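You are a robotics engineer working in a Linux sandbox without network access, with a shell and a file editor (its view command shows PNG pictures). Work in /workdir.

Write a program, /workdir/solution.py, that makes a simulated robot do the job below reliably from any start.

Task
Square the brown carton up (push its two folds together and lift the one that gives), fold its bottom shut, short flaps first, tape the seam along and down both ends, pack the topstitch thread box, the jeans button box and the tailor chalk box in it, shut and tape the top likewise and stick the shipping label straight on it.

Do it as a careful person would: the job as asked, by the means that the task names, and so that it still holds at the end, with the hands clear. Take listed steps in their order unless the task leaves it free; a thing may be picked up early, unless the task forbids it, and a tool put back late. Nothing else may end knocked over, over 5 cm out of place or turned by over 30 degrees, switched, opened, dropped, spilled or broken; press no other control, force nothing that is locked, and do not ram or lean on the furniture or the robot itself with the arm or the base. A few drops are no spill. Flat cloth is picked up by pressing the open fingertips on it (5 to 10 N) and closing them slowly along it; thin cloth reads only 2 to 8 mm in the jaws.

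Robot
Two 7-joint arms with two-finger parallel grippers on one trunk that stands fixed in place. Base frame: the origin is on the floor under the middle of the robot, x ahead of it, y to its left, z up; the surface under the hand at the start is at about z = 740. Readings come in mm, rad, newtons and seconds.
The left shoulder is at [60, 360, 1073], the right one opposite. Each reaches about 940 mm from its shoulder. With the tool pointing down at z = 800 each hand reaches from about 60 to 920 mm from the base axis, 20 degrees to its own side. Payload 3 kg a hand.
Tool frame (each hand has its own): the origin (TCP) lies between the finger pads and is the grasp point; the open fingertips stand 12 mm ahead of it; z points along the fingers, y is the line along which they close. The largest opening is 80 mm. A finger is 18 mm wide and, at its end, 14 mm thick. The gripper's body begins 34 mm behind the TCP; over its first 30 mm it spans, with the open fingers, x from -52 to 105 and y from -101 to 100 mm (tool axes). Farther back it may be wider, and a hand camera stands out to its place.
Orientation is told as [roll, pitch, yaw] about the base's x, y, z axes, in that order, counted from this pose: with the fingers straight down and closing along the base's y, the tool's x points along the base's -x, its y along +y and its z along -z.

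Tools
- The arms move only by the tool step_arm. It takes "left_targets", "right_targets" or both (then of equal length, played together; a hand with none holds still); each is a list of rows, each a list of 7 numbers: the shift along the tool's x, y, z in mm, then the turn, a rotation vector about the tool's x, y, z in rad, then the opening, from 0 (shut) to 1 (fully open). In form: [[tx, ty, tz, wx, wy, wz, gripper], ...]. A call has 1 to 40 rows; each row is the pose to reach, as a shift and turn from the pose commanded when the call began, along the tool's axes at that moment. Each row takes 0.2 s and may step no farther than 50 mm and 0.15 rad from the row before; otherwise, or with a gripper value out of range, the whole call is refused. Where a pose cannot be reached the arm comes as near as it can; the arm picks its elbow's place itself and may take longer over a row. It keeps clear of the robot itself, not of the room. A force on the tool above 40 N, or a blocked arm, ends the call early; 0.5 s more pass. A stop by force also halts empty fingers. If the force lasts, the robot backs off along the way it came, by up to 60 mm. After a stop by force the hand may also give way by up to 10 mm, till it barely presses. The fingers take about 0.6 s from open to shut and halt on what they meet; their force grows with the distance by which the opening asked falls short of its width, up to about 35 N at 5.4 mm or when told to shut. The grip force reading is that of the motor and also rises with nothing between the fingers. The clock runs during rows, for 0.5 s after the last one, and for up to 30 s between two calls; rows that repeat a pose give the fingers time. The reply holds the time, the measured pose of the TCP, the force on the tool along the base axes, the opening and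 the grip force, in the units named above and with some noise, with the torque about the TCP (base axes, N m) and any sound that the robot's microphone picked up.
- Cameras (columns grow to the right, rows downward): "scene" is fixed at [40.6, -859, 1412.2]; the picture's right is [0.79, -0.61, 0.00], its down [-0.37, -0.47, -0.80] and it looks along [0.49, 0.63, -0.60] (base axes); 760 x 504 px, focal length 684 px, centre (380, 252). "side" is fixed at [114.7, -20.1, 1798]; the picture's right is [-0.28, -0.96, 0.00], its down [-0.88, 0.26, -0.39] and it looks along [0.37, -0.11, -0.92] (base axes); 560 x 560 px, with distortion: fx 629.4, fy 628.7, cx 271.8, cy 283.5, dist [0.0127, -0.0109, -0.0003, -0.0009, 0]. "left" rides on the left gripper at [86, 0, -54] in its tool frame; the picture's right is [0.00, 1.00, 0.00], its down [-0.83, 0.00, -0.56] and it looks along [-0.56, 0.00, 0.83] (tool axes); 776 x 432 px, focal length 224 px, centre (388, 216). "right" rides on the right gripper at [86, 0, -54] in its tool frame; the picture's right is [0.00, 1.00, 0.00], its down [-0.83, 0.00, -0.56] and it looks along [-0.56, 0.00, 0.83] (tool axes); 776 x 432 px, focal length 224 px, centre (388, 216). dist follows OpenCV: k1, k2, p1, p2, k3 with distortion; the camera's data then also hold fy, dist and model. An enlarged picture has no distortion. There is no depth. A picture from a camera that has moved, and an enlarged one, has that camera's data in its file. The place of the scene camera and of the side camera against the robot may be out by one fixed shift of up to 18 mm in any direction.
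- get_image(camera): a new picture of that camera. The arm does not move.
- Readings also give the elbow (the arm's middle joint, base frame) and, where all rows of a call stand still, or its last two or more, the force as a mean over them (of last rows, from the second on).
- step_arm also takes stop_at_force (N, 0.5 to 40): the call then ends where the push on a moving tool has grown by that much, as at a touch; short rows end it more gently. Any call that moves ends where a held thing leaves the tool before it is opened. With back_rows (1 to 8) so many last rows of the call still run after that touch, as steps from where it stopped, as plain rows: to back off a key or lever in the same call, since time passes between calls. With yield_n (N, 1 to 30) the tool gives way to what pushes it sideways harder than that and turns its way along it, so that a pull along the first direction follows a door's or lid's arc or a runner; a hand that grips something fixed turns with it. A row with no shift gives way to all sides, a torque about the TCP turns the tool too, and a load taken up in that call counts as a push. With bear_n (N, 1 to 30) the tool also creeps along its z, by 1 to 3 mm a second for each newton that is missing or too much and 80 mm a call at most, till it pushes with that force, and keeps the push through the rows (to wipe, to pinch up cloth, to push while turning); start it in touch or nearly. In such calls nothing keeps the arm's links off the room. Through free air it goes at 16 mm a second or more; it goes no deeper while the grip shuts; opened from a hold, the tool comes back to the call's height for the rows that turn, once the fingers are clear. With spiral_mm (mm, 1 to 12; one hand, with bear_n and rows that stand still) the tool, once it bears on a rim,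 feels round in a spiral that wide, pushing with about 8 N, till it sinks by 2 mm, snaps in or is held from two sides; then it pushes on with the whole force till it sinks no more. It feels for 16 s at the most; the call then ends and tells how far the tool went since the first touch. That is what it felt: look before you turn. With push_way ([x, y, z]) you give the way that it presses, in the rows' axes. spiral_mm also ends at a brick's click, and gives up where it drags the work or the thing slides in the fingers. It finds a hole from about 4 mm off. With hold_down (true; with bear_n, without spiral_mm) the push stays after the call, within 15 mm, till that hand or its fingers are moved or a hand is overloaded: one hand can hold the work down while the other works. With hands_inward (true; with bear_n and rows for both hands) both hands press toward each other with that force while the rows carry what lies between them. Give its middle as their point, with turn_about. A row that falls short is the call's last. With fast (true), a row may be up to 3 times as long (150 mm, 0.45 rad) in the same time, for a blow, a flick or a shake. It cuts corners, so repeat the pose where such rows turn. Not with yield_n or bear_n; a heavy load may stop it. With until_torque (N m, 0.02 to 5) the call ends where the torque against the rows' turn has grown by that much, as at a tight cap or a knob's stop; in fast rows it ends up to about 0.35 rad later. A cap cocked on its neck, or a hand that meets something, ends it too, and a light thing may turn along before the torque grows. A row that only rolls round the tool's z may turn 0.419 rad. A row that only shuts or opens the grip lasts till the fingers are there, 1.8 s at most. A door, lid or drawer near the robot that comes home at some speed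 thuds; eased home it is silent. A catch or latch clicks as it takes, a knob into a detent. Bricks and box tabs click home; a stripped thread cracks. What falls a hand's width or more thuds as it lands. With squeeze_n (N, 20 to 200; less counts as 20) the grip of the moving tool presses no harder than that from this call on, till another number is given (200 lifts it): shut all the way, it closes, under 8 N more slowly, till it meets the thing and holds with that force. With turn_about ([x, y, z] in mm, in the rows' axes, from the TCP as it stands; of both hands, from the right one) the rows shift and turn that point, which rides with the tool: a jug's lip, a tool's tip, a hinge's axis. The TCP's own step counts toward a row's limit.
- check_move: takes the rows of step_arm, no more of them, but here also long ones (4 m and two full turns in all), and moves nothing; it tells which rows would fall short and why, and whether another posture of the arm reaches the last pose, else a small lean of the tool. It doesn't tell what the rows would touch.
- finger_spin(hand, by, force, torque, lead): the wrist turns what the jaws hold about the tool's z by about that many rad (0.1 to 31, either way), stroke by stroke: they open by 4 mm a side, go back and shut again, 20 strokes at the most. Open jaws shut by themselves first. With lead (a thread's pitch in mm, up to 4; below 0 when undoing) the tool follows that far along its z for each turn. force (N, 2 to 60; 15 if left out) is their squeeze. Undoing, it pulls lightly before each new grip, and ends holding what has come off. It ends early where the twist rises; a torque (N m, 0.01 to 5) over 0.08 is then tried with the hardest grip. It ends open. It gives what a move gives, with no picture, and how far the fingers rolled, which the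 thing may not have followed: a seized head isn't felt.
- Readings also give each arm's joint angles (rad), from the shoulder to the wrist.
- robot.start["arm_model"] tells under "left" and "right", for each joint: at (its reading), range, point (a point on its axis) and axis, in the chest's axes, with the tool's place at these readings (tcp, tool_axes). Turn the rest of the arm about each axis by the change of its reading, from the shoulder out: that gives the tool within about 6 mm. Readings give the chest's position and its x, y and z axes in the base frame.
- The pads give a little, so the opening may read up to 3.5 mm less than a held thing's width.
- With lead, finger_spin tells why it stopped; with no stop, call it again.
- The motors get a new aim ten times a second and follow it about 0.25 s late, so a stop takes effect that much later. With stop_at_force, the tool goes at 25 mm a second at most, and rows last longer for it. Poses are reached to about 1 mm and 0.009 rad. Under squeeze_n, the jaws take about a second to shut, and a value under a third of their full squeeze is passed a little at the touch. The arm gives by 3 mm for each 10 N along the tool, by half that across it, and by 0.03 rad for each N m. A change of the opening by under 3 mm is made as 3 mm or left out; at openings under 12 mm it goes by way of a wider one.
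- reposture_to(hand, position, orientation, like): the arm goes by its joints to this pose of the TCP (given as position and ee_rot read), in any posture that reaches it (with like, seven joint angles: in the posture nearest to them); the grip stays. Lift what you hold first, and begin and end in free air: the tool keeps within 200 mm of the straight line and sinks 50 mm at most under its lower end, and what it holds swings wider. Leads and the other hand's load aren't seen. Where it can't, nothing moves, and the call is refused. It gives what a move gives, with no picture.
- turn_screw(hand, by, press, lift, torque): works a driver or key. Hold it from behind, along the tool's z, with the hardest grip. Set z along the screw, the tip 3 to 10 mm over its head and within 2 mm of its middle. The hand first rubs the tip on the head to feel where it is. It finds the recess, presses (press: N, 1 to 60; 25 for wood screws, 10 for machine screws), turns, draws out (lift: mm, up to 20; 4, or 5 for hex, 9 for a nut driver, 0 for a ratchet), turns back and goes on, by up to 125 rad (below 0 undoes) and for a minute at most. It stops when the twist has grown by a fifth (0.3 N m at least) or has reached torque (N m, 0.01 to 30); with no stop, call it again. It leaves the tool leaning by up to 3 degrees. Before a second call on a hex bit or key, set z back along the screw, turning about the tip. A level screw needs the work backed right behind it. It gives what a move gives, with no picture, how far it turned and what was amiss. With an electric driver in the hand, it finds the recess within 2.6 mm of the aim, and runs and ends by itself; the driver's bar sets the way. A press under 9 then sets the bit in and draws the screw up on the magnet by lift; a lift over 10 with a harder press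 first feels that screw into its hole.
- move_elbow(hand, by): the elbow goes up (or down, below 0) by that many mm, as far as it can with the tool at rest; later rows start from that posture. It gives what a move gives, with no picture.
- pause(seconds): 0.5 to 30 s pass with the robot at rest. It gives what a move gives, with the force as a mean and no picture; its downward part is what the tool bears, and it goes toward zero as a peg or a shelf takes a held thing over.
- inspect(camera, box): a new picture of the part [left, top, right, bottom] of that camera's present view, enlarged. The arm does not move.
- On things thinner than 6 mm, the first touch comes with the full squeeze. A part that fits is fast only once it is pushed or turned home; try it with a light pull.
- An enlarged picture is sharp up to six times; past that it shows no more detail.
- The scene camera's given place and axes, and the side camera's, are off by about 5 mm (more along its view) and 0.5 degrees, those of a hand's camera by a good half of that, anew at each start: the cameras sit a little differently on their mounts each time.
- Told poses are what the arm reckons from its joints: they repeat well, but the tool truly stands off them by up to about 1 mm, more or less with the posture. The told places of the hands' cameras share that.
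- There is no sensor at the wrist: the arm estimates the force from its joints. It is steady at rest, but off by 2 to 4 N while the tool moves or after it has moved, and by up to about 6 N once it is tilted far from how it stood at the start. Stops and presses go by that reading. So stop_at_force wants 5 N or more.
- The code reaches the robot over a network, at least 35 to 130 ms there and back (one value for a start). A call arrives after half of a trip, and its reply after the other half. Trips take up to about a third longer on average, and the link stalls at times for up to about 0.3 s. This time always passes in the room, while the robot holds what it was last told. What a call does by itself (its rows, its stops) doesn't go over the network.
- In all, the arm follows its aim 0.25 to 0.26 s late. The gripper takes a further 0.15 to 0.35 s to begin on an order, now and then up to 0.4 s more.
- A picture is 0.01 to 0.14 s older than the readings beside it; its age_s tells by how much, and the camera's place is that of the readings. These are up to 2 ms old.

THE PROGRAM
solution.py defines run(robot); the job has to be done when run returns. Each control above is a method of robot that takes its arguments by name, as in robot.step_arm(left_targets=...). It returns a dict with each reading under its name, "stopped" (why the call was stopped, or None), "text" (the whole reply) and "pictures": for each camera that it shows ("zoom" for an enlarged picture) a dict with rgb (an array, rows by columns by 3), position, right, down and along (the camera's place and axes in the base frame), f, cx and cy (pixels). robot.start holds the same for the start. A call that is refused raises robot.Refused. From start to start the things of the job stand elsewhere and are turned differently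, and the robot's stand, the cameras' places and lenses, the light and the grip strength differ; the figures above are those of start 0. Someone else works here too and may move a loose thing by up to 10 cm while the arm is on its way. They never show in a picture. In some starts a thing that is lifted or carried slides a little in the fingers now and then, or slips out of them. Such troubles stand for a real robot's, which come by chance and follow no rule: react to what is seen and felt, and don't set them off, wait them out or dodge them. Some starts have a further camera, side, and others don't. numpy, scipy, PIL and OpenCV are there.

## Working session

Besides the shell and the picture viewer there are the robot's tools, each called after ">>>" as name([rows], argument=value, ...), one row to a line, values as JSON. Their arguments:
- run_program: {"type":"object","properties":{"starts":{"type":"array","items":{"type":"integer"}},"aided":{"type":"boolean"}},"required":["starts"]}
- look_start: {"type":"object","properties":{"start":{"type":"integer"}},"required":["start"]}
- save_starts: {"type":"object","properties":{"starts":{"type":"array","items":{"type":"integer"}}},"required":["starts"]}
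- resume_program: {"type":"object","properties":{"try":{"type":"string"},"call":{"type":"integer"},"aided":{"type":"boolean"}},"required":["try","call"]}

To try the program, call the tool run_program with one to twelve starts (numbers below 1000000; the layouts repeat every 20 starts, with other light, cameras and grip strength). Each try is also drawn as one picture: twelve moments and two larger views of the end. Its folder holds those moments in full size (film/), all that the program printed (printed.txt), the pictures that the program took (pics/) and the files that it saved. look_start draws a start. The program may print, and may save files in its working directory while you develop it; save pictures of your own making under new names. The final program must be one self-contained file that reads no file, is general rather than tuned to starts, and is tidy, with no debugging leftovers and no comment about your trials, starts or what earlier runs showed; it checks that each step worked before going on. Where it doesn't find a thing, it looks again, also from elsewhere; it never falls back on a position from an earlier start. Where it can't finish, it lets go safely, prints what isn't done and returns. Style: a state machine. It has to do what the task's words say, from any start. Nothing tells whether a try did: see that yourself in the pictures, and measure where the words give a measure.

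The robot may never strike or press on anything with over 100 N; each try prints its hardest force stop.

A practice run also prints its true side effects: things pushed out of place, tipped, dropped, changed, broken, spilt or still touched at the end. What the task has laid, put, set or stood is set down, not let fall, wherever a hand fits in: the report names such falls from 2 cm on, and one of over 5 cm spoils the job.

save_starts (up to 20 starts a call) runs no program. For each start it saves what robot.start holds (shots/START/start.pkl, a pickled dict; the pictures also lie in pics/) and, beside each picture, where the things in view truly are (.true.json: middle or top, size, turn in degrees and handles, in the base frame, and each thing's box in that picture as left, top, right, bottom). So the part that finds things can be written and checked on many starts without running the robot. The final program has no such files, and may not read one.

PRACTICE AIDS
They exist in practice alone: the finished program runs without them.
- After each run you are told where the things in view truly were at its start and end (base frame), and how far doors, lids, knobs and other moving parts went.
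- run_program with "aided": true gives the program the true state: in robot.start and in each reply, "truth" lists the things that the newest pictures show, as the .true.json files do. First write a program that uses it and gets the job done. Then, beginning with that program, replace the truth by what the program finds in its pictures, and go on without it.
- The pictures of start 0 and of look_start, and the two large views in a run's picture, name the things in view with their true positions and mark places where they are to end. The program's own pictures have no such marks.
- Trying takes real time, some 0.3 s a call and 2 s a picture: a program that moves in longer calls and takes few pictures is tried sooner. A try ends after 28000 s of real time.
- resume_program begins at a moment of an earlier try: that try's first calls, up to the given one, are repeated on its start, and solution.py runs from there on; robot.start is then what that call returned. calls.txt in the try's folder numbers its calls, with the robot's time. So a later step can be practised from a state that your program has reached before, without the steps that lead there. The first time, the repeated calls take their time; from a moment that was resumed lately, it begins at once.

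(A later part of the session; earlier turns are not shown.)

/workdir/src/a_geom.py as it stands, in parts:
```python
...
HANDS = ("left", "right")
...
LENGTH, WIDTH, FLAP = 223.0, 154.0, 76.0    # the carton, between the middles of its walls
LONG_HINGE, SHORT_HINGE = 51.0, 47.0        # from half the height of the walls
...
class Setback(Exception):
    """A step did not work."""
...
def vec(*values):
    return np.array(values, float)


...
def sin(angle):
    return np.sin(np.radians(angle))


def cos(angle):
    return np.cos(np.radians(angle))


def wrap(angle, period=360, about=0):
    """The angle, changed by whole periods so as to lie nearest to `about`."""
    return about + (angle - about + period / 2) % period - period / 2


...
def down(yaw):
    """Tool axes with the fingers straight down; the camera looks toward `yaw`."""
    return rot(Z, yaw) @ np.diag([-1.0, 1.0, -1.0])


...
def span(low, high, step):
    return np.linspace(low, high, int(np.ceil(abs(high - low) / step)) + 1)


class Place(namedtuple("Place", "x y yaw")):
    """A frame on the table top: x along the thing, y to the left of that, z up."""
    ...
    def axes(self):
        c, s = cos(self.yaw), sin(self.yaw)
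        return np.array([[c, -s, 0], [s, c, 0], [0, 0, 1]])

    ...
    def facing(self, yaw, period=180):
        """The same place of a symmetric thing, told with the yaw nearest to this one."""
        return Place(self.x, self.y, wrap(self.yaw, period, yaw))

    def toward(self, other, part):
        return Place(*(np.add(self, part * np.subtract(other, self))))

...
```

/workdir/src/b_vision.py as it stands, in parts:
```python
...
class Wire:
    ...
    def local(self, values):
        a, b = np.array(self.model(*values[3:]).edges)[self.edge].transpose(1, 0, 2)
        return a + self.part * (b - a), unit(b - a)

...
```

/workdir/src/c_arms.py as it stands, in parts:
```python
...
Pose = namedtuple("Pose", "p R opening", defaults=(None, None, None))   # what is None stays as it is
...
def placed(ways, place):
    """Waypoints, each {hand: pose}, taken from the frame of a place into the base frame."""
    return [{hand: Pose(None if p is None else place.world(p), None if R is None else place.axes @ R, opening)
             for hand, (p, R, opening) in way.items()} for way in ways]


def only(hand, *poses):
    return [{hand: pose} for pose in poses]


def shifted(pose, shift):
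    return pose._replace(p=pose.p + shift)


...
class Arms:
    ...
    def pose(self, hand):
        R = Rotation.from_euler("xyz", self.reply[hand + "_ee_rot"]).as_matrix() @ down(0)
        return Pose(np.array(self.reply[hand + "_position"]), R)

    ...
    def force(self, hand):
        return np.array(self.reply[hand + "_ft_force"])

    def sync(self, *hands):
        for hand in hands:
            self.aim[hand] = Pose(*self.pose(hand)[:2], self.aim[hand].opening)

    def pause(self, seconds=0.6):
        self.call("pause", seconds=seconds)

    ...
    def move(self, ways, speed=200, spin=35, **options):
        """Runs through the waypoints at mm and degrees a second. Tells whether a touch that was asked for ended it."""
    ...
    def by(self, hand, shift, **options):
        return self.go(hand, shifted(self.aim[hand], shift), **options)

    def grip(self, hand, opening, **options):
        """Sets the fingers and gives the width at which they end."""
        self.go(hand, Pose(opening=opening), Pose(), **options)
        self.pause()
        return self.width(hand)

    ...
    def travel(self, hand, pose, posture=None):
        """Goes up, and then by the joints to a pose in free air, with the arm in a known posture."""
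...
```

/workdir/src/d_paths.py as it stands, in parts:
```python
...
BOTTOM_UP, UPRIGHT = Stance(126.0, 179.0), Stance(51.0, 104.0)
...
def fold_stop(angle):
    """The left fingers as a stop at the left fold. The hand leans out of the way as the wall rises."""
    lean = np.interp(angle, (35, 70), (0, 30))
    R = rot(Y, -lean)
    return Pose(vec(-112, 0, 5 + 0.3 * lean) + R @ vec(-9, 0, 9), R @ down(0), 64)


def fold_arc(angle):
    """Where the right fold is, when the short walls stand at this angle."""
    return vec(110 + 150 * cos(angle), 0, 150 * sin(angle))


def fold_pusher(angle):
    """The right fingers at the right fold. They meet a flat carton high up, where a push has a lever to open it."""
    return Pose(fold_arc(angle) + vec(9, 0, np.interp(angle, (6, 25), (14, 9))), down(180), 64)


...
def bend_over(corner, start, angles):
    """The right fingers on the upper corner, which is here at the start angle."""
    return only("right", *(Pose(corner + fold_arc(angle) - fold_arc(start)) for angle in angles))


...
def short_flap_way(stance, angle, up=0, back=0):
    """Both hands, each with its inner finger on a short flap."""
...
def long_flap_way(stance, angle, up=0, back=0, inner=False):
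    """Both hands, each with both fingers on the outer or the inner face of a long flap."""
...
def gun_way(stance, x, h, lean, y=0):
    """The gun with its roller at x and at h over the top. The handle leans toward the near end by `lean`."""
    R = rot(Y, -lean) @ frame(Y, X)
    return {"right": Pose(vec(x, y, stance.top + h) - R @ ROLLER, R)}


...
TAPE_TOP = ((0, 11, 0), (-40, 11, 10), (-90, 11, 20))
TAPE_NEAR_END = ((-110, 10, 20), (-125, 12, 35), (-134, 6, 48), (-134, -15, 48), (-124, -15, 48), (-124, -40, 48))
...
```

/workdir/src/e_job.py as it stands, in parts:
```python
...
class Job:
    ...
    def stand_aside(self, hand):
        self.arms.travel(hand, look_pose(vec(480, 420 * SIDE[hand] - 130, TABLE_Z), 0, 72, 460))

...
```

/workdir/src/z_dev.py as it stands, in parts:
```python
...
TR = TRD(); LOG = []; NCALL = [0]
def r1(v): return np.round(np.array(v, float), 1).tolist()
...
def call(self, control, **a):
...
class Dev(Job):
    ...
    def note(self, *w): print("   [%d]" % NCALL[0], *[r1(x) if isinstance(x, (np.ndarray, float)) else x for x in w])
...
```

>>> resume_program(try="057_start7", call=61, aided=true)

```text
start 7: the program ran to its end; ended at 138 s after 16 calls; force stops 1, the hardest at 47 N; side effects: kit carton right is still touched; picture: runs/059_start7/film.png
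truly, at the start (base frame, mm): brown carton middle [485.0, -200.0, 742.0], turned -90.0 degrees; topstitch thread box middle [515.0, 164.0, 757.0], turned 78.0 degrees; brown carton inside top [440.0, -200.0, 818.0], turned -90.0 degrees; jeans button box middle [348.0, -5.0, 755.0], turned -48.0 degrees; tailor chalk box middle [327.0, 236.0, 752.0], turned 91.0 degrees; shipping label middle [595.0, 80.0, 815.0], turned -90.0 degrees; label feeder middle [621.0, 80.0, 777.0], turned -90.0 degrees; brown carton back top flap middle [574.0, -350.0, 751.0], turned to 0.0 degrees (shut 90.0, open 0.0); brown carton front top flap middle [574.0, -200.0, 742.0], turned to 0.0 degrees (shut 90.0, open 0.0); brown carton left top flap middle [570.0, -165.0, 748.0], turned to 0.0 degrees (shut 90.0, open 0.0); brown carton back wall middle [485.0, -350.0, 751.0], turned to 178.0 degrees (shut 90.0, open 0.0); carton leaflet middle [814.0, -250.0, 873.0], turned -90.0 degrees; brown carton right top flap middle [570.0, -385.0, 744.0], turned to -0.0 degrees (shut 90.0, open 0.0); brown carton left wall middle [485.0, -165.0, 748.0], turned to 2.0 degrees (shut 90.0, open 0.0); brown carton right wall middle [485.0, -385.0, 744.0], turned to 2.0 degrees (shut 90.0, open 0.0); brown carton back bottom flap middle [396.0, -350.0, 751.0], turned to 0.0 degrees (shut 90.0, open 0.0)
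truly, at the end (base frame, mm): brown carton middle [496.0, -220.0, 742.0], turned -90.0 degrees; topstitch thread box middle [515.0, 164.0, 757.0], turned 78.0 degrees; brown carton inside top [452.0, -220.0, 819.0], turned -90.0 degrees; jeans button box middle [348.0, -5.0, 755.0], turned -48.0 degrees; tailor chalk box middle [327.0, 236.0, 752.0], turned 91.0 degrees; shipping label middle [595.0, 80.0, 815.0], turned -90.0 degrees; brown carton right wall middle [496.0, -278.0, 798.0], turned to 135.0 degrees (shut 90.0, open 0.0); brown carton right top flap middle [581.0, -278.0, 798.0], turned to -0.0 degrees (shut 90.0, open 0.0); brown carton right bottom flap middle [411.0, -278.0, 798.0], turned to -0.0 degrees (shut 90.0, open 0.0); brown carton back wall middle [497.0, -114.0, 851.0], turned to 45.0 degrees (shut 90.0, open 0.0); brown carton back top flap middle [586.0, -114.0, 851.0], turned to 0.1 degrees (shut 90.0, open 0.0); brown carton back bottom flap middle [408.0, -113.0, 851.0], turned to 0.1 degrees (shut 90.0, open 0.0); brown carton front top flap middle [585.0, -220.0, 742.0], turned to 0.1 degrees (shut 90.0, open 0.0); brown carton front bottom flap middle [408.0, -220.0, 742.0], turned to 0.1 degrees (shut 90.0, open 0.0); brown carton left wall middle [497.0, -56.0, 795.0], turned to 135.0 degrees (shut 90.0, open 0.0); brown carton left top flap middle [582.0, -56.0, 795.0], turned to -0.0 degrees (shut 90.0, open 0.0)
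truly, parts that move: brown carton back top flap turns from 90 (shut) to 0 (open) degrees: 0 at the start, 0 to 0.1 on the way, 0.1 at the end; brown carton front top flap turns from 90 (shut) to 0 (open) degrees: 0 at the start, 0 to 0.1 on the way, 0.1 at the end; brown carton left top flap turns from 90 (shut) to 0 (open) degrees: 0 at the start, 0 to 0 on the way, -0 at the end; brown carton back wall turns from 90 (shut) to 0 (open) degrees: 178 at the start, 45 to 178 on the way, 45 at the end; brown carton right top flap turns from 90 (shut) to 0 (open) degrees: -0 at the start, -0 to -0 on the way, -0 at the end; brown carton left wall turns from 90 (shut) to 0 (open) degrees: 2 at the start, 2 to 135 on the way, 135 at the end; brown carton right wall turns from 90 (shut) to 0 (open) degrees: 2 at the start, 2 to 135 on the way, 135 at the end; brown carton back bottom flap turns from 90 (shut) to 0 (open) degrees: 0 at the start, 0 to 0.1 on the way, 0.1 at the end
start 135.0 [493.0, -221.0, -90.0] [8.9, -0.8, 18.3] [-0.5, -0.4, 1.6]
 back 95 94.7 [492.0, -221.0, -90.0] [8.6, 0.1, 17.3] [0.8, -0.1, 0.0]
 back 88 87.8 [492.0, -221.0, -90.0] [8.5, 0.6, 18.0] [-1.3, 0.3, -0.2]
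 back 80 86.5 [492.0, -221.0, -90.0] [25.8, -0.0, 15.4] [-1.4, 0.7, -1.5]
dwell 0 86.5 [492.0, -221.0, -90.0] [56.2, 0.1, 45.6] [-1.4, 0.8, -1.1]
 touch 87.5 [492.0, -221.0, -90.0] [11.4, 1.0, 15.5] [1.7, -5.7, 19.1]
 95 96.5 [492.0, -221.0, -90.0] [11.7, 0.9, 15.7] [0.3, -4.9, 18.5]
 110 112.1 [493.0, -221.0, -90.0] [11.6, 0.4, 16.8] [-4.2, 0.0, 15.1]
 125 131.4 [492.0, -232.0, -91.0] [10.6, 0.6, 18.4] [0.8, 0.8, 0.4]
 133 135.0 [494.0, -226.0, -91.0] [9.3, 0.0, 17.9] [6.6, -0.3, 16.0]
   [77] ['stopped in row 5 (right hand): the force on the tool passed its limit at 47 N (the readings are from after the']
       ([489.8, 63.8, 1016.4], [-2.0, 0.6, -1.1], [-0.76, -0.26, 1.24, 2.37, 1.0, 0.87, -1.76]) ([496.5, -232.8, 864.1], [2.4, 1.3, 1.4], [0.11, 0.12, 0.16, 2.56, -0.03, 0.46, -1.26])
Traceback (most recent call last):
  File "solution.py", line 1604, in run
    try: experiment(job) if 'experiment' in globals() else job.run()
         ~~~~~~~~~~^^^^^
  File "solution.py", line 1623, in experiment
    a.move(placed(only('right',at(139,4)),place),speed=18); say(' 139'); a.pause(dwell); say(' dwelt')
    ~~~~~~^^^^^^^^^^^^^^^^^^^^^^^^^^^^^^^^^^^^^^^^^^^^^^^^
  File "solution.py", line 572, in move
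    raise Setback("the arm was stopped" if reply["stopped"] else "a pose was out of reach")
<run_path>.Setback: the arm was stopped
END t=138 calls=77 fails=[]
```

```bash
cd /workdir; cat > dev/x2.py <<'E'
def experiment(job):
    a=job.arms; a.pause()
    def fl(): 
        t=TR['brown carton']; return Place(*t['centre'][:2],t['yaw'])
    def say(s): print(s,TR['right wall']['now'],r1(fl()),r1(fl().local(a.pose('right').p)-fold_arc(TR['right wall']['now'])),r1(fl().axes.T@a.force('right')))
    def at(t,d=0): return Pose(fold_arc(t)+vec(9,0,18-d),down(180),64)
    for k,(dwell,sp) in enumerate(((0,35),(0,35),(0,12),(5,35),(20,35),(0,35))):
        place=fl(); ang=TR['right wall']['now']
        if k:
            a.move(placed(only('right',shifted(at(ang),vec(0,0,30)),shifted(at(ang),vec(0,0,6))),place),speed=60); a.sync('right')
            a.move(placed(only('right',*[at(t,4) for t in span(ang,125,7)]),place),speed=25)
            a.move(placed(only('right',*[at(t,4) for t in span(130,148,6)]),place),speed=18,stop_at_force=20); say(' bent')
            if dwell: a.pause(dwell)
        c=place.local(a.aim['right'].p)
        a.move(placed(bend_over(c,135,span(130,95,7)),place),speed=sp)
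        a.by('right',30*Z,speed=25); say('dwell %d speed %d'%(dwell,sp))
E
dev/build exp=x2 resume=057_start7:61
```

```text
(no output)
```

>>> resume_program(try="057_start7", call=61, aided=true)

```text
start 7: the program ran to its end; ended at 231 s after 33 calls; force stops 0; side effects: none; picture: runs/060_start7/film.png
truly, at the start (base frame, mm): brown carton middle [485.0, -200.0, 742.0], turned -90.0 degrees; topstitch thread box middle [515.0, 164.0, 757.0], turned 78.0 degrees; brown carton inside top [440.0, -200.0, 818.0], turned -90.0 degrees; jeans button box middle [348.0, -5.0, 755.0], turned -48.0 degrees; tailor chalk box middle [327.0, 236.0, 752.0], turned 91.0 degrees; shipping label middle [595.0, 80.0, 815.0], turned -90.0 degrees; label feeder middle [621.0, 80.0, 777.0], turned -90.0 degrees; brown carton back top flap middle [574.0, -350.0, 751.0], turned to 0.0 degrees (shut 90.0, open 0.0); brown carton front top flap middle [574.0, -200.0, 742.0], turned to 0.0 degrees (shut 90.0, open 0.0); brown carton left top flap middle [570.0, -165.0, 748.0], turned to 0.0 degrees (shut 90.0, open 0.0); brown carton back wall middle [485.0, -350.0, 751.0], turned to 178.0 degrees (shut 90.0, open 0.0); carton leaflet middle [814.0, -250.0, 873.0], turned -90.0 degrees; brown carton right top flap middle [570.0, -385.0, 744.0], turned to -0.0 degrees (shut 90.0, open 0.0); brown carton left wall middle [485.0, -165.0, 748.0], turned to 2.0 degrees (shut 90.0, open 0.0); brown carton right wall middle [485.0, -385.0, 744.0], turned to 2.0 degrees (shut 90.0, open 0.0); brown carton back bottom flap middle [396.0, -350.0, 751.0], turned to 0.0 degrees (shut 90.0, open 0.0)
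truly, at the end (base frame, mm): brown carton middle [498.0, -211.0, 742.0], turned -92.0 degrees; topstitch thread box middle [515.0, 164.0, 757.0], turned 78.0 degrees; jeans button box middle [348.0, -5.0, 755.0], turned -48.0 degrees; tailor chalk box middle [327.0, 236.0, 752.0], turned 91.0 degrees; shipping label middle [595.0, 80.0, 815.0], turned -90.0 degrees; brown carton right wall middle [494.0, -319.0, 819.0], turned to 92.7 degrees (shut 90.0, open 0.0); brown carton back wall middle [498.0, -204.0, 895.0], turned to 87.3 degrees (shut 90.0, open 0.0); brown carton right top flap middle [579.0, -322.0, 818.0], turned to 0.0 degrees (shut 90.0, open 0.0); brown carton right bottom flap middle [409.0, -316.0, 818.0], turned to 0.0 degrees (shut 90.0, open 0.0); brown carton back top flap middle [587.0, -207.0, 895.0], turned to 0.1 degrees (shut 90.0, open 0.0); brown carton back bottom flap middle [410.0, -200.0, 895.0], turned to 0.1 degrees (shut 90.0, open 0.0); brown carton front top flap middle [587.0, -214.0, 742.0], turned to 0.9 degrees (shut 90.0, open 0.0); brown carton front bottom flap middle [409.0, -208.0, 742.0], turned to 0.1 degrees (shut 90.0, open 0.0); brown carton left wall middle [502.0, -95.0, 819.0], turned to 92.7 degrees (shut 90.0, open 0.0); brown carton left bottom flap middle [417.0, -92.0, 819.0], turned to -0.0 degrees (shut 90.0, open 0.0); brown carton left top flap middle [587.0, -98.0, 819.0], turned to -0.0 degrees (shut 90.0, open 0.0)
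truly, parts that move: brown carton back top flap turns from 90 (shut) to 0 (open) degrees: 0 at the start, 0 to 0.1 on the way, 0.1 at the end; brown carton front top flap turns from 90 (shut) to 0 (open) degrees: 0 at the start, 0 to 0.9 on the way, 0.9 at the end; brown carton left top flap turns from 90 (shut) to 0 (open) degrees: 0 at the start, 0 to 0 on the way, -0 at the end; brown carton back wall turns from 90 (shut) to 0 (open) degrees: 178 at the start, 45 to 178 on the way, 87.3 at the end; brown carton right top flap turns from 90 (shut) to 0 (open) degrees: -0 at the start, -0 to -0 on the way, 0 at the end; brown carton left wall turns from 90 (shut) to 0 (open) degrees: 2 at the start, 2 to 135 on the way, 92.7 at the end; brown carton right wall turns from 90 (shut) to 0 (open) degrees: 2 at the start, 2 to 135 on the way, 92.7 at the end; brown carton back bottom flap turns from 90 (shut) to 0 (open) degrees: 0 at the start, 0 to 0.1 on the way, 0.1 at the end
dwell 0 speed 35 86.5 [491.0, -221.0, -90.0] [-13.2, 1.2, 47.4] [1.1, 0.9, -1.7]
 bent 135.0 [493.0, -218.0, -90.0] [9.1, 0.6, 18.3] [0.8, -0.0, 1.5]
dwell 0 speed 35 89.5 [492.0, -218.0, -90.0] [-4.4, 1.0, 47.1] [-0.2, 0.4, -1.1]
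 bent 134.9 [494.0, -217.0, -91.0] [8.1, 0.3, 19.0] [-1.4, 0.1, 1.2]
dwell 0 speed 12 91.1 [494.0, -218.0, -92.0] [-2.4, 3.4, 48.1] [-1.0, 0.9, -0.7]
 bent 135.0 [496.0, -216.0, -92.0] [8.4, -0.3, 18.3] [-0.5, -1.3, 2.3]
dwell 5 speed 35 92.4 [496.0, -216.0, -92.0] [2.8, -0.8, 46.8] [-0.0, 0.9, -0.5]
 bent 135.0 [497.0, -214.0, -92.0] [8.7, 1.3, 18.4] [-2.0, -0.9, 0.6]
dwell 20 speed 35 92.7 [497.0, -213.0, -92.0] [4.1, 1.3, 48.0] [-0.7, 1.0, -1.9]
 bent 135.0 [498.0, -211.0, -92.0] [8.8, 0.5, 18.3] [-1.8, 0.2, 2.9]
dwell 0 speed 35 92.7 [498.0, -211.0, -92.0] [3.6, 0.6, 47.5] [0.3, 0.8, -0.6]
END t=231 calls=94 fails=[]
```

```bash
cd /workdir; dev/sub <<'E'
@@ e_job
<<<<
        stop, pusher = fold_stop(angle), fold_pusher(angle)
....
        touch = place.local(self.arms.aim["right"].p)
====
        stop, pusher, out = fold_stop(angle), fold_pusher(angle), vec(cos(angle), 0, sin(angle))
        ways = [{"left": shifted(stop, vec(-5 - back * (9 + angle), 0, up)), "right": shifted(pusher, 11 * out + up * Z)}
                for back, up in ((1, 150), (0.3, 25), (0, 0))]
        self.arms.move(placed(ways[:2], place))
        self.arms.sync(*HANDS)
        if self.arms.move(placed(ways[2:], place), stop_at_force=10):
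            raise Setback("the fingers came down on something")
        self.arms.move(placed(only("left", stop), place), speed=25)
        if angle > 10:
            self.arms.move(placed(only("right", pusher), place), speed=15)
        elif not self.arms.move(placed(only("right", shifted(pusher, -16 * X)), place), speed=10, stop_at_force=6):
            raise Setback("the folds were not felt")
        touch = place.local(self.arms.aim["right"].p)
>>>>
<<<<
        self.note("bent", self.arms.force("right"), TR["right wall"]["now"])
....
        self.arms.by("right", place.axes @ vec(40, 0, 40), speed=30)
====
        self.arms.pause(CREASE_TIME)
        self.note("bent", self.arms.force("right"), TR["right wall"]["now"])
        self.arms.move(placed(bend_over(place.local(self.arms.aim["right"].p), 135, span(130, 95, 7)), place), speed=35)
        self.arms.by("right", 30 * Z, speed=30)
>>>>
<<<<
            ways = [short_flap_way(self.stance, angle) for angle in span(start, 167, 11)]
            self.arms.move(placed(ways, carton.place), speed=40)
====
            ways = [short_flap_way(self.stance, angle) for angle in span(start, 167, 11)]
            self.arms.move(placed(ways, carton.place), speed=40)
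            self.note("short", self.arms.force("left"), self.arms.force("right"), self.flaps())
            self.arms.pause(CREASE_TIME)
>>>>
<<<<
carton.place), speed=35)
            ways = [long_flap_way(self.stance, angle) for angle in span(97, 20, 20)]
====
carton.place), speed=35)
            self.note("long", self.arms.force("left"), self.arms.force("right"), self.flaps())
            self.arms.pause(CREASE_TIME)
            ways = [long_flap_way(self.stance, angle) for angle in span(97, 20, 20)]
>>>>
<<<<
carton.place), speed=32)
====
carton.place), speed=32)
        self.note("flare", self.arms.force("left"), self.arms.force("right"), self.flaps())
        self.arms.pause(CREASE_TIME)
>>>>
@@ d_paths
<<<<
ROLLER = vec(-187
====
CREASE_TIME = 4                         # seconds for which a crease is held bent, so that it sets
ROLLER = vec(-187
>>>>
@@ z_dev
<<<<
    def find_tube(self, views):
====
    def flaps(self):
        e = "bottom" if self.stance[0] > 100 else "top"
        return [TR.get(f"{n} {e} flap", {}).get("now") for n in ("left", "right", "front", "back")], TR.get("right wall", {}).get("now")
    def find_tube(self, views):
>>>>
E
dev/build maxfail=0 resume=054_start7:45
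```

```text
(no output)
```

>>> resume_program(try="054_start7", call=45, aided=true)

```text
start 7: the program ran to its end; ended at 192 s after 55 calls; force stops 0; side effects: none; picture: runs/061_start7/film.png
truly, at the start (base frame, mm): brown carton middle [485.0, -200.0, 742.0], turned -90.0 degrees; topstitch thread box middle [515.0, 164.0, 757.0], turned 78.0 degrees; brown carton inside top [440.0, -200.0, 818.0], turned -90.0 degrees; jeans button box middle [348.0, -5.0, 755.0], turned -48.0 degrees; tailor chalk box middle [327.0, 236.0, 752.0], turned 91.0 degrees; shipping label middle [595.0, 80.0, 815.0], turned -90.0 degrees; label feeder middle [621.0, 80.0, 777.0], turned -90.0 degrees; brown carton back top flap middle [574.0, -350.0, 751.0], turned to 0.0 degrees (shut 90.0, open 0.0); brown carton front top flap middle [574.0, -200.0, 742.0], turned to 0.0 degrees (shut 90.0, open 0.0); brown carton left top flap middle [570.0, -165.0, 748.0], turned to 0.0 degrees (shut 90.0, open 0.0); brown carton back wall middle [485.0, -350.0, 751.0], turned to 178.0 degrees (shut 90.0, open 0.0); carton leaflet middle [814.0, -250.0, 873.0], turned -90.0 degrees; brown carton right top flap middle [570.0, -385.0, 744.0], turned to -0.0 degrees (shut 90.0, open 0.0); brown carton left wall middle [485.0, -165.0, 748.0], turned to 2.0 degrees (shut 90.0, open 0.0); brown carton right wall middle [485.0, -385.0, 744.0], turned to 2.0 degrees (shut 90.0, open 0.0); brown carton back bottom flap middle [396.0, -350.0, 751.0], turned to 0.0 degrees (shut 90.0, open 0.0)
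truly, at the end (base frame, mm): brown carton middle [414.0, -266.0, 866.0], turned -91.0 degrees; topstitch thread box middle [515.0, 164.0, 757.0], turned 78.0 degrees; brown carton inside top [491.0, -267.0, 911.0], turned -91.0 degrees; jeans button box middle [348.0, -5.0, 755.0], turned -48.0 degrees; tailor chalk box middle [327.0, 236.0, 752.0], turned 91.0 degrees; shipping label middle [595.0, 80.0, 815.0], turned -90.0 degrees; brown carton back bottom flap middle [567.0, -269.0, 955.0], turned to 0.1 degrees (shut 90.0, open 0.0); brown carton front bottom flap middle [414.0, -266.0, 955.0], turned to 0.0 degrees (shut 90.0, open 0.0); brown carton left bottom flap middle [491.0, -194.0, 909.0], turned to 96.0 degrees (shut 90.0, open 0.0); brown carton right bottom flap middle [490.0, -342.0, 909.0], turned to 96.8 degrees (shut 90.0, open 0.0); brown carton back wall middle [568.0, -269.0, 866.0], turned to 90.4 degrees (shut 90.0, open 0.0); brown carton left wall middle [492.0, -156.0, 866.0], turned to 89.6 degrees (shut 90.0, open 0.0); brown carton right wall middle [490.0, -379.0, 866.0], turned to 89.6 degrees (shut 90.0, open 0.0); brown carton back top flap middle [567.0, -269.0, 778.0], turned to 0.5 degrees (shut 90.0, open 0.0); brown carton left top flap middle [492.0, -156.0, 782.0], turned to 0.0 degrees (shut 90.0, open 0.0); brown carton front top flap middle [414.0, -266.0, 778.0], turned to 0.5 degrees (shut 90.0, open 0.0)
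truly, parts that move: brown carton back top flap turns from 90 (shut) to 0 (open) degrees: 0 at the start, 0 to 0.5 on the way, 0.5 at the end; brown carton front top flap turns from 90 (shut) to 0 (open) degrees: 0 at the start, 0 to 0.5 on the way, 0.5 at the end; brown carton left top flap turns from 90 (shut) to 0 (open) degrees: 0 at the start, 0 to 0 on the way, 0 at the end; brown carton back wall turns from 90 (shut) to 0 (open) degrees: 178 at the start, 45 to 178 on the way, 90.4 at the end; brown carton right top flap turns from 90 (shut) to 0 (open) degrees: -0 at the start, -0 to -0 on the way, -0 at the end; brown carton left wall turns from 90 (shut) to 0 (open) degrees: 2 at the start, 2 to 135 on the way, 89.6 at the end; brown carton right wall turns from 90 (shut) to 0 (open) degrees: 2 at the start, 2 to 135 on the way, 89.6 at the end; brown carton back bottom flap turns from 90 (shut) to 0 (open) degrees: 0 at the start, -2 to 0.6 on the way, 0.1 at the end
[47] t=77 square_up
   tube [490.0, -216.0, -90.0] 2
   [56] 35 [0.1, 12.1, 1.8] [0.5, -10.0, 2.8]
   [57] 84 [-3.2, 14.1, -1.7] [-0.9, -8.7, 11.6]
   [62] bent [-1.6, 0.2, 1.1] 134.9
[64] t=124 square_up
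   tube [493.0, -219.0, -90.0] 90.4
[72] t=135 stand_up
   work place [490.0, -270.0, 18.0]
[81] t=156 short_flaps
   carton [490.5, -267.5, -90.0] skew 0.05 [0.0, -0.0] [0.0, 0.1] h 177.0
   [89] short [0.6, -3.4, 4.4] [-0.1, 3.9, 3.6] ([162.1, 163.5, 0.0, 0.1], 89.5)
[91] t=182 short_flaps
   carton [491.0, -267.5, -90.8] skew 0.01 [96.0, 96.8] [0.0, 0.1] h 177.0
[97] t=188 long_flaps
   [99] ['left hand out of reach, approached as far as the arm can: row 6 (row 6: the arm is stretched; short by 35.0 mm']
       ([545.8, -248.3, 1094.2], [0.6, 0.3, -1.5], [0.89, 1.01, 0.01, 0.45, 0.01, 1.65, -0.61]) ([421.8, -549.6, 1120.4], [0.8, 0.9, -0.3], [-0.48, -0.44, -0.0, 2.39, -0.02, 1.22, -0.47])
Traceback (most recent call last):
  File "solution.py", line 1245, in seen_at
    self.bring(carton, goal)
    ~~~~~~~~~~^^^^^^^^^^^^^^
  File "solution.py", line 1225, in bring
    self.arms.move(placed(only("left", shifted(wide, 100 * Z), shifted(wide, 30 * Z)), carton.place))
    ~~~~~~~~~~~~~~^^^^^^^^^^^^^^^^^^^^^^^^^^^^^^^^^^^^^^^^^^^^^^^^^^^^^^^^^^^^^^^^^^^^^^^^^^^^^^^^^^^
  File "solution.py", line 572, in move
    raise Setback("the arm was stopped" if reply["stopped"] else "a pose was out of reach")
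<run_path>.Setback: a pose was out of reach
stopped
END t=192 calls=100 fails=['long_flaps']
```

```bash
cd /workdir; dev/sub <<'E'
@@ e_job
<<<<
        """Takes the standing carton by a flap and brings it to the goal."""
....
        self.carton_place = goal

====
        """Takes the standing carton by a flap and brings it to the goal."""
        start, end = carton.place, goal.facing(carton.place.yaw)
        halfway = start.toward(end, 0.5)
        if max(carton.short) < 25:
            way, distance, hinge, angles, yaw = X, LENGTH / 2, SHORT_HINGE, carton.short, 90
        else:
            way, distance, hinge, angles, yaw = Y, WIDTH / 2, LONG_HINGE, carton.long, 0
        far = int((halfway.axes @ way)[0] > 0)
        out, angle = way * (2 * far - 1), angles[far]
        pinch = Pose(out * distance + Z * (self.stance.middle + hinge + 61), down(wrap(yaw, 180, 55 - halfway.yaw)), 0)
        wide = shifted(pinch, 14 * min(0, sin(angle)) * Z - 36 * sin(angle) * out)._replace(opening=min(80, 40 + abs(angle)))
        self.stand_aside("left")
        self.arms.travel("right", placed(only("right", shifted(wide, 110 * Z)), start)[0]["right"])
        self.arms.move(placed(only("right", wide), start), speed=80)
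        self.arms.move(placed(only("right", Pose((wide.p + 2 * pinch.p) / 3, None, 24), pinch), start), speed=25)
        if not 1 < self.arms.grip("right", 0, squeeze_n=200) < 7:
            raise Setback("the fingers missed the flap")
        lift = 14 * Z * (self.stance == BOTTOM_UP)
        self.arms.by("right", lift, speed=40)
        self.arms.move([way for part in np.linspace(0, 1, 7)[1:]
                        for way in placed(only("right", shifted(pinch, lift)), start.toward(end, part))], speed=75, spin=18)
        if lift.any():
            self.arms.by("right", -lift - 5 * Z, speed=25, stop_at_force=5)
        self.arms.grip("right", 44)
        self.carton_place = goal

>>>>
@@ z_dev
<<<<
.facing(guess[2])
====
.facing(-36)
>>>>
E
dev/build maxfail=0 resume=061_start7:97
```

```text
(no output)
```

>>> resume_program(try="061_start7", call=97, aided=true)

```text
start 7: the program ran to its end; ended at 792 s after 281 calls; force stops 0; side effects: none; picture: runs/062_start7/film.png
truly, at the start (base frame, mm): brown carton middle [485.0, -200.0, 742.0], turned -90.0 degrees; topstitch thread box middle [515.0, 164.0, 757.0], turned 78.0 degrees; brown carton inside top [440.0, -200.0, 818.0], turned -90.0 degrees; jeans button box middle [348.0, -5.0, 755.0], turned -48.0 degrees; tailor chalk box middle [327.0, 236.0, 752.0], turned 91.0 degrees; shipping label middle [595.0, 80.0, 815.0], turned -90.0 degrees; label feeder middle [621.0, 80.0, 777.0], turned -90.0 degrees; brown carton back top flap middle [574.0, -350.0, 751.0], turned to 0.0 degrees (shut 90.0, open 0.0); brown carton front top flap middle [574.0, -200.0, 742.0], turned to 0.0 degrees (shut 90.0, open 0.0); brown carton left top flap middle [570.0, -165.0, 748.0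], turned to 0.0 degrees (shut 90.0, open 0.0); brown carton back wall middle [485.0, -350.0, 751.0], turned to 178.0 degrees (shut 90.0, open 0.0); carton leaflet middle [814.0, -250.0, 873.0], turned -90.0 degrees; brown carton right top flap middle [570.0, -385.0, 744.0], turned to -0.0 degrees (shut 90.0, open 0.0); brown carton left wall middle [485.0, -165.0, 748.0], turned to 2.0 degrees (shut 90.0, open 0.0); brown carton right wall middle [485.0, -385.0, 744.0], turned to 2.0 degrees (shut 90.0, open 0.0); brown carton back bottom flap middle [396.0, -350.0, 751.0], turned to 0.0 degrees (shut 90.0, open 0.0)
truly, at the end (base frame, mm): brown carton middle [488.0, -345.0, 792.0], turned -160.0 degrees; brown carton inside top [462.0, -273.0, 748.0], turned -160.0 degrees; tailor chalk box middle [459.0, -275.0, 790.0], turned -70.0 degrees; shipping label middle [452.0, -238.0, 845.0], turned -70.0 degrees; brown carton right top flap middle [389.0, -297.0, 836.0], turned to 95.5 degrees (shut 90.0, open 0.0); brown carton back top flap middle [443.0, -238.0, 843.0], turned to 90.4 degrees (shut 90.0, open 0.0); brown carton front top flap middle [475.0, -309.0, 843.0], turned to 90.4 degrees (shut 90.0, open 0.0); brown carton right wall middle [354.0, -311.0, 792.0], turned to 87.5 degrees (shut 90.0, open 0.0); brown carton back wall middle [430.0, -202.0, 792.0], turned to 92.5 degrees (shut 90.0, open 0.0); brown carton left top flap middle [529.0, -250.0, 835.0], turned to 96.8 degrees (shut 90.0, open 0.0); brown carton back bottom flap middle [443.0, -238.0, 742.0], turned to 90.1 degrees (shut 90.0, open 0.0); brown carton front bottom flap middle [475.0, -309.0, 742.0], turned to 90.1 degrees (shut 90.0, open 0.0); brown carton left bottom flap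 middle [529.0, -250.0, 747.0], turned to 92.5 degrees (shut 90.0, open 0.0); brown carton left wall middle [564.0, -236.0, 792.0], turned to 87.5 degrees (shut 90.0, open 0.0); red tape gun middle [471.0, -569.0, 769.0], turned 10.0 degrees; carton leaflet middle [814.0, -250.0, 873.0], turned -90.0 degrees
truly, parts that move: brown carton back top flap turns from 90 (shut) to 0 (open) degrees: 0 at the start, -74.9 to 90.5 on the way, 90.4 at the end; brown carton front top flap turns from 90 (shut) to 0 (open) degrees: 0 at the start, -74 to 90.5 on the way, 90.4 at the end; brown carton left top flap turns from 90 (shut) to 0 (open) degrees: 0 at the start, 0 to 164.1 on the way, 96.8 at the end; brown carton back wall turns from 90 (shut) to 0 (open) degrees: 178 at the start, 45 to 178 on the way, 92.5 at the end; brown carton right top flap turns from 90 (shut) to 0 (open) degrees: -0 at the start, -0.2 to 161.8 on the way, 95.5 at the end; brown carton left wall turns from 90 (shut) to 0 (open) degrees: 2 at the start, 2 to 135 on the way, 87.5 at the end; brown carton right wall turns from 90 (shut) to 0 (open) degrees: 2 at the start, 2 to 135 on the way, 87.5 at the end; brown carton back bottom flap turns from 90 (shut) to 0 (open) degrees: 0 at the start, -2 to 90.5 on the way, 90.1 at the end
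 err [-0.8, 0.3, -0.3]
   [271] set jeans button box [-0.1, 0.3, 0.1] 47.0
[274] t=554 pack
[274] t=554 short_flaps
   carton [453.0, -268.5, -92.6] skew -0.04 [0.0, -0.2] [-41.6, -40.9] h 103.0
   [282] short [-0.9, -2.2, 2.8] [0.9, 4.2, 2.8] ([163.8, 161.8, -40.9, -41.6], 87.5)
[284] t=580 short_flaps
   carton [453.0, -268.0, -92.6] skew -0.04 [97.0, 95.7] [-41.6, -40.9] h 103.0
[290] t=586 long_flaps
[300] t=606 long_flaps
   carton [460.0, -270.5, 19.0] skew -0.04 [95.5, 96.8] [-11.6, -41.5] h 103.0
   [308] long [0.2, -0.8, 9.1] [-2.9, 0.2, 11.2] ([96.8, 95.5, 90.5, 90.4], 87.5)
[310] t=632 long_flaps
   carton [461.0, -272.5, 19.1] skew -0.04 [95.5, 96.8] [51.7, 51.6] h 103.0
[316] t=638 tape
   close gun [501.0, -722.5, 5.3] err [1.0, -0.5, 0.3]
   [328] table touch [88.8, -170.1, 14.9] [-0.3, 2.9, -5.8]
   [334] start [135.7, 0.3, 61.8] [-0.7, 2.5, -6.4] [-0.6, 3.6, 10.1]
   [335] wall [125.8, 0.9, 61.0] [4.4, 5.1, -7.0] [-0.8, 4.0, 10.4]
   [336] ['heard: rip, rip']
   [336] top [58.1, 1.3, 119.0] [1.5, 3.1, 3.8] [0.2, 2.7, 9.4]
   [339] ['heard: rip, rip, rip, rip, rip, rip']
   [340] near [-85.1, -0.3, 118.5] [1.6, 3.0, 5.1]
   [343] ['the right upper arm leant on something, up to 6 N', 'heard: rip']
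   [344] down [-127.8, -0.6, 60.1] [-5.1, 1.3, -4.9] [-5.9, 6.1, 23.4]
   [345] ['heard: snap']
[352] t=741 tape
   carton [461.0, -273.5, 19.2] skew -0.04 [95.5, 96.8] [90.5, 90.4] h 103.0
[359] t=751 label
   close label [595.9, 80.3, -0.3] err [0.9, 0.3, -0.3]
   [377] ['left hand out of reach, approached as far as the arm can: row 10 (row 10: the arm would meet the other arm; sh']
       ([389.9, -262.8, 883.7], [0.9, -2.4, 0.8], [0.81, 1.11, 0.82, 1.16, -1.35, 1.76, 0.55]) ([421.8, -549.7, 1120.6], [-0.3, 0.6, -1.9], [-0.48, -0.44, 0.0, 2.39, -0.02, 1.23, -0.47])
Traceback (most recent call last):
  File "solution.py", line 1593, in f
    try: nxt = getattr(Job, name)(self)
               ~~~~~~~~~~~~~~~~~~^^^^^^
  File "solution.py", line 1495, in label
    self.arms.move(placed(only("left", *(Pose(LABEL_MIDDLE + (x + 6, 0, h)) for x, h in ((-60, 34), (-80, 45)))), carton.place), speed=18)
    ~~~~~~~~~~~~~~^^^^^^^^^^^^^^^^^^^^^^^^^^^^^^^^^^^^^^^^^^^^^^^^^^^^^^^^^^^^^^^^^^^^^^^^^^^^^^^^^^^^^^^^^^^^^^^^^^^^^^^^^^^^^^^^^^^^^^^^
  File "solution.py", line 572, in move
    raise Setback("the arm was stopped" if reply["stopped"] else "a pose was out of reach")
<run_path>.Setback: a pose was out of reach
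stopped
END t=792 calls=378 fails=['label']
```

```bash
cd /workdir; sed -n 1,62p runs/062_start7/printed.txt | cut -c1-170
```

```text
[99] t=188 long_flaps
   carton [491.0, -267.5, -90.8] skew 0.01 [96.0, 96.8] [0.0, 0.1] h 177.0
[115] t=213 long_flaps
   carton [492.0, -269.0, 17.9] skew 0.04 [96.7, 95.9] [-0.1, 0.0] h 177.0
   [123] long [0.6, -2.9, 5.3] [-3.6, 3.8, 11.8] ([95.9, 96.7, 90.1, 90.5], 87.4)
[125] t=237 long_flaps
   carton [491.5, -268.0, 17.7] skew 0.04 [96.7, 95.9] [51.7, 51.5] h 177.0
[131] t=243 tape
   close gun [500.2, -722.4, 5.3] err [0.2, -0.4, 0.3]
   [143] table touch [91.3, -171.8, 26.2] [0.4, 2.7, -7.5]
   [149] start [133.9, 0.9, 137.9] [-0.4, 2.8, -6.5] [0.9, 1.5, 7.9]
   [150] ['heard: rip']
   [150] wall [125.7, 0.6, 136.5] [3.6, 2.1, -6.1] [0.3, 1.9, 7.9]
   [151] ['heard: rip, rip']
   [151] top [58.2, 0.1, 193.0] [1.9, 2.6, 0.3] [0.3, 0.4, 7.7]
   [152] ['heard: rip']
   [154] ['heard: rip, rip, rip, rip, rip']
   [155] near [-89.4, -0.3, 192.6] [0.2, 1.9, 0.2]
   [156] ['heard: rip, rip']
   [159] ['heard: rip, rip']
   [159] down [-128.7, 0.2, 138.6] [-4.0, 1.3, -6.1] [-4.3, -1.1, 20.8]
   [160] ['heard: snap']
[167] t=346 tape
   carton [492.0, -268.0, 18.2] skew 0.04 [96.7, 95.9] [90.4, 90.4] h 177.0
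[174] t=354 turn_over
   [178] clamp [-4.8, 13.6, 2.2] [3.6, -8.8, -2.9]
   [179] rolled [-3.5, 13.7, -1.9] [0.9, -6.8, -3.5]
   [182] clamp [-6.3, 15.9, 6.4] [0.6, -11.0, 1.4]
   [183] rolled [-5.6, 6.6, -1.1] [2.0, -3.4, -2.6]
   work place [460.0, -270.0, 18.0]
[185] t=385 flare
   carton [490.5, -291.5, -5.4] skew -0.03 [0.0, -0.0] [1.4, 1.3] h 103.0
   [194] flare [-1.1, -0.4, 5.7] [2.0, 5.1, 3.0] ([0.0, -0.0, -73.7, -74.6], 87.5)
[196] t=410 flare
   carton [490.0, -291.0, -5.1] skew -0.04 [0.0, -0.0] [-41.9, -41.4] h 103.0
[202] t=417 pack
[213] t=438 pack
   carton [464.0, -269.0, -92.6] skew -0.03 [0.0, -0.2] [-41.8, -41.2] h 103.0
   close topstitch thread box [514.2, 163.7, 77.7] err [-0.8, -0.3, -0.3]
   [231] set topstitch thread box [-0.7, -0.2, -0.6] 48.7
[234] t=482 pack
   carton [453.0, -268.5, -92.6] skew -0.04 [0.0, -0.2] [-41.6, -40.9] h 103.0
   close tailor chalk box [326.6, 236.1, 90.7] err [-0.4, 0.1, -0.3]
   [251] set tailor chalk box [-0.4, 0.3, 0.2] 51.8
[254] t=518 pack
   carton [453.0, -268.5, -92.6] skew -0.04 [0.0, -0.2] [-41.6, -40.9] h 103.0
   close jeans button box [347.2, -4.7, 131.7] err [-0.8, 0.3, -0.3]
   [271] set jeans button box [-0.1, 0.3, 0.1] 47.0
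[274] t=554 pack
[274] t=554 short_flaps
   carton [453.0, -268.5, -92.6] skew -0.04 [0.0, -0.2] [-41.6, -40.9] h 103.0
   [282] short [-0.9, -2.2, 2.8] [0.9, 4.2, 2.8] ([163.8, 161.8, -40.9, -41.6], 87.5)
[284] t=580 short_flaps
   carton [453.0, -268.0, -92.6] skew -0.04 [97.0, 95.7] [-41.6, -40.9] h 103.0
[290] t=586 long_flaps
[300] t=606 long_flaps
   carton [460.0, -270.5, 19.0] skew -0.04 [95.5, 96.8] [-11.6, -41.5] h 103.0
   [308] long [0.2, -0.8, 9.1] [-2.9, 0.2, 11.2] ([96.8, 95.5, 90.5, 90.4], 87.5)
[310] t=632 long_flaps
   carton [461.0, -272.5, 19.1] skew -0.04 [95.5, 96.8] [51.7, 51.6] h 103.0
[316] t=638 tape
   close gun [501.0, -722.5, 5.3] err [1.0, -0.5, 0.3]
```

View /workdir/runs/062_start7/film.png

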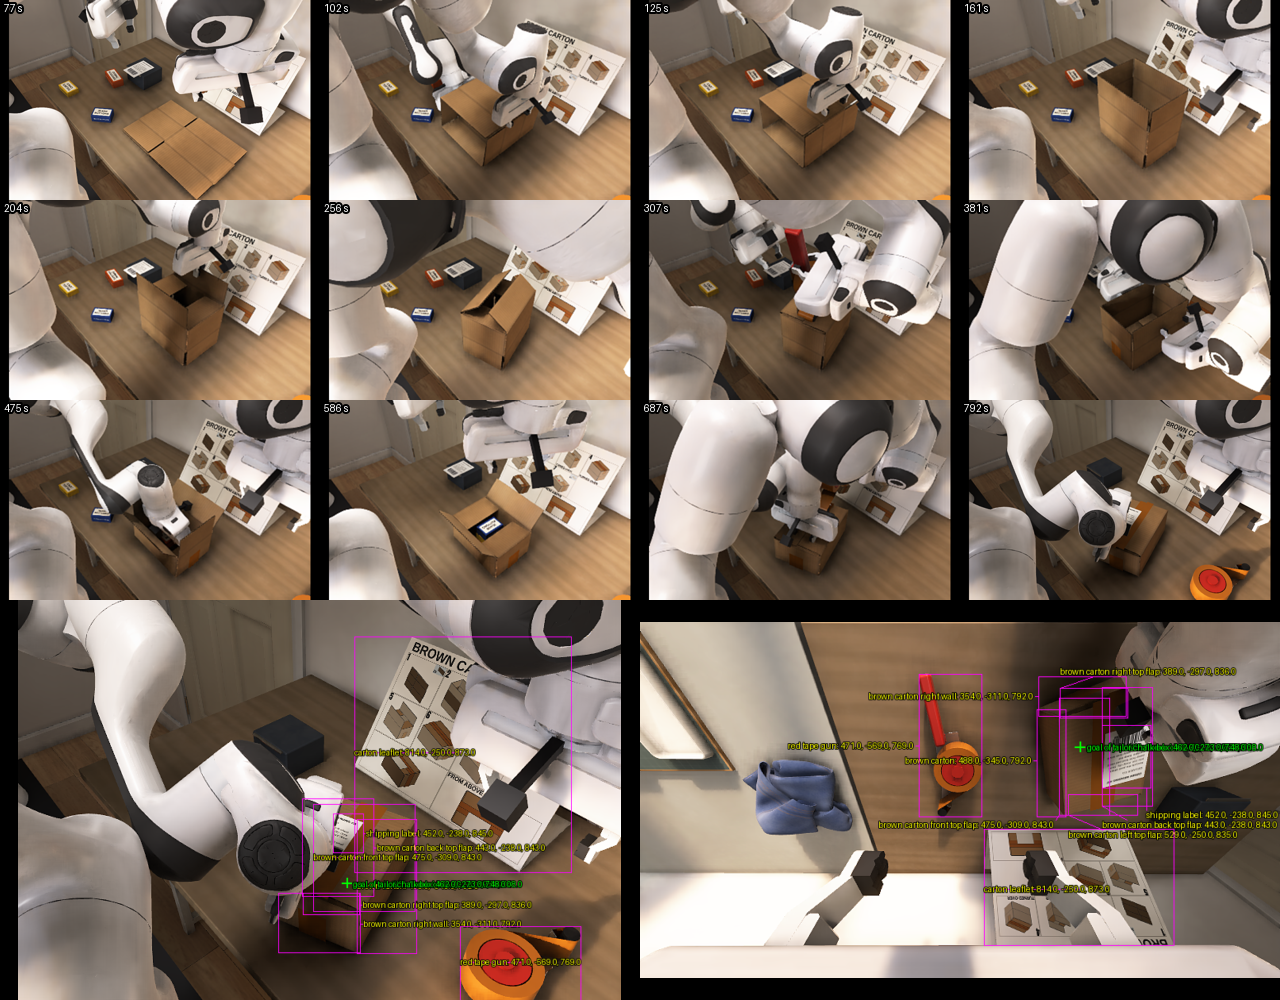

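```bash
cd /workdir; cat > dev/x3.py <<'E'
def experiment(job):
    a=job.arms; place=Place(461.0, -272.5, 19.1); st=UPRIGHT
    a.aim['right']=placed([gun_way(st,*TAPE_TOP[-1])],place)[0]['right']._replace(opening=0); a.aim['left']=a.aim['left']._replace(opening=56)
    Q=[]
    for i,stop in enumerate(TAPE_NEAR_END[:4]):
        a.move(placed([gun_way(st,*stop)],place),speed=20,spin=14)
        Q.append({h:a.reply[h+'_joint angles'] for h in HANDS}); print(stop,Q[-1])
        if i>=2:
            for c in ('side','left'): Image.fromarray(a.call('get_image',camera=c)['pictures'][c]['rgb']).save('%s%d.png'%(c,i))
    pickle.dump(Q,open('q.pkl','wb'))
E
dev/build exp=x3 resume=062_start7:342
```

```text
(no output)
```

>>> resume_program(try="062_start7", call=342, aided=false)

```text
start 7: the program ran to its end; ended at 720 s after 10 calls; force stops 0; side effects: kit carton back top is still touched; kit gun is still touched; picture: runs/063_start7/film.png
truly, at the start (base frame, mm): brown carton middle [485.0, -200.0, 742.0], turned -90.0 degrees; topstitch thread box middle [515.0, 164.0, 757.0], turned 78.0 degrees; brown carton inside top [440.0, -200.0, 818.0], turned -90.0 degrees; jeans button box middle [348.0, -5.0, 755.0], turned -48.0 degrees; tailor chalk box middle [327.0, 236.0, 752.0], turned 91.0 degrees; shipping label middle [595.0, 80.0, 815.0], turned -90.0 degrees; label feeder middle [621.0, 80.0, 777.0], turned -90.0 degrees; brown carton back top flap middle [574.0, -350.0, 751.0], turned to 0.0 degrees (shut 90.0, open 0.0); brown carton front top flap middle [574.0, -200.0, 742.0], turned to 0.0 degrees (shut 90.0, open 0.0); brown carton left top flap middle [570.0, -165.0, 748.0], turned to 0.0 degrees (shut 90.0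, open 0.0); brown carton back wall middle [485.0, -350.0, 751.0], turned to 178.0 degrees (shut 90.0, open 0.0); carton leaflet middle [814.0, -250.0, 873.0], turned -90.0 degrees; brown carton right top flap middle [570.0, -385.0, 744.0], turned to -0.0 degrees (shut 90.0, open 0.0); brown carton left wall middle [485.0, -165.0, 748.0], turned to 2.0 degrees (shut 90.0, open 0.0); brown carton right wall middle [485.0, -385.0, 744.0], turned to 2.0 degrees (shut 90.0, open 0.0); brown carton back bottom flap middle [396.0, -350.0, 751.0], turned to 0.0 degrees (shut 90.0, open 0.0)
truly, at the end (base frame, mm): brown carton middle [489.0, -345.0, 792.0], turned -161.0 degrees; shipping label middle [595.0, 80.0, 815.0], turned -90.0 degrees; brown carton back top flap middle [445.0, -238.0, 843.0], turned to 90.4 degrees (shut 90.0, open 0.0); brown carton back wall middle [433.0, -202.0, 792.0], turned to 92.5 degrees (shut 90.0, open 0.0); red tape gun middle [266.0, -335.0, 957.0], turned 26.0 degrees; brown carton left top flap middle [531.0, -250.0, 835.0], turned to 96.8 degrees (shut 90.0, open 0.0); brown carton right top flap middle [391.0, -296.0, 835.0], turned to 95.5 degrees (shut 90.0, open 0.0); brown carton front top flap middle [477.0, -309.0, 843.0], turned to 90.5 degrees (shut 90.0, open 0.0); brown carton back bottom flap middle [445.0, -238.0, 742.0], turned to 90.1 degrees (shut 90.0, open 0.0); brown carton left wall middle [567.0, -236.0, 792.0], turned to 87.5 degrees (shut 90.0, open 0.0); brown carton right wall middle [355.0, -310.0, 792.0], turned to 87.5 degrees (shut 90.0, open 0.0); label feeder middle [621.0, 80.0, 777.0], turned -90.0 degrees; carton leaflet middle [814.0, -250.0, 873.0], turned -90.0 degrees
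truly, parts that move: brown carton back top flap turns from 90 (shut) to 0 (open) degrees: 0 at the start, -74.9 to 90.5 on the way, 90.4 at the end; brown carton front top flap turns from 90 (shut) to 0 (open) degrees: 0 at the start, -74 to 90.5 on the way, 90.5 at the end; brown carton left top flap turns from 90 (shut) to 0 (open) degrees: 0 at the start, 0 to 164.1 on the way, 96.8 at the end; brown carton back wall turns from 90 (shut) to 0 (open) degrees: 178 at the start, 90.4 to 178 on the way, 92.5 at the end; brown carton right top flap turns from 90 (shut) to 0 (open) degrees: -0 at the start, -0.2 to 161.8 on the way, 95.5 at the end; brown carton left wall turns from 90 (shut) to 0 (open) degrees: 2 at the start, 2 to 89.6 on the way, 87.5 at the end; brown carton right wall turns from 90 (shut) to 0 (open) degrees: 2 at the start, 2 to 89.6 on the way, 87.5 at the end; brown carton back bottom flap turns from 90 (shut) to 0 (open) degrees: 0 at the start, -2 to 90.5 on the way, 90.1 at the end
   [345] ['heard: rip']
(-110, 10, 20) {'left': [0.555, 0.648, 0.384, 2.072, -0.162, -0.113, -0.271], 'right': [-0.801, -0.079, 0.295, 2.616, 0.833, 2.019, 0.028]}
(-125, 12, 35) {'left': [0.555, 0.648, 0.384, 2.072, -0.162, -0.112, -0.271], 'right': [-0.846, -0.129, 0.209, 2.728, 0.675, 2.025, -0.309]}
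   [347] ['the right upper arm leant on something, up to 6 N']
(-134, 6, 48) {'left': [0.555, 0.648, 0.384, 2.072, -0.162, -0.113, -0.271], 'right': [-0.88, -0.094, 0.141, 2.791, 0.536, 1.965, -0.625]}
(-134, -15, 48) {'left': [0.555, 0.648, 0.384, 2.072, -0.162, -0.113, -0.271], 'right': [-0.874, -0.026, 0.143, 2.793, 0.532, 1.897, -0.653]}
END t=719 calls=352 fails=[]
```

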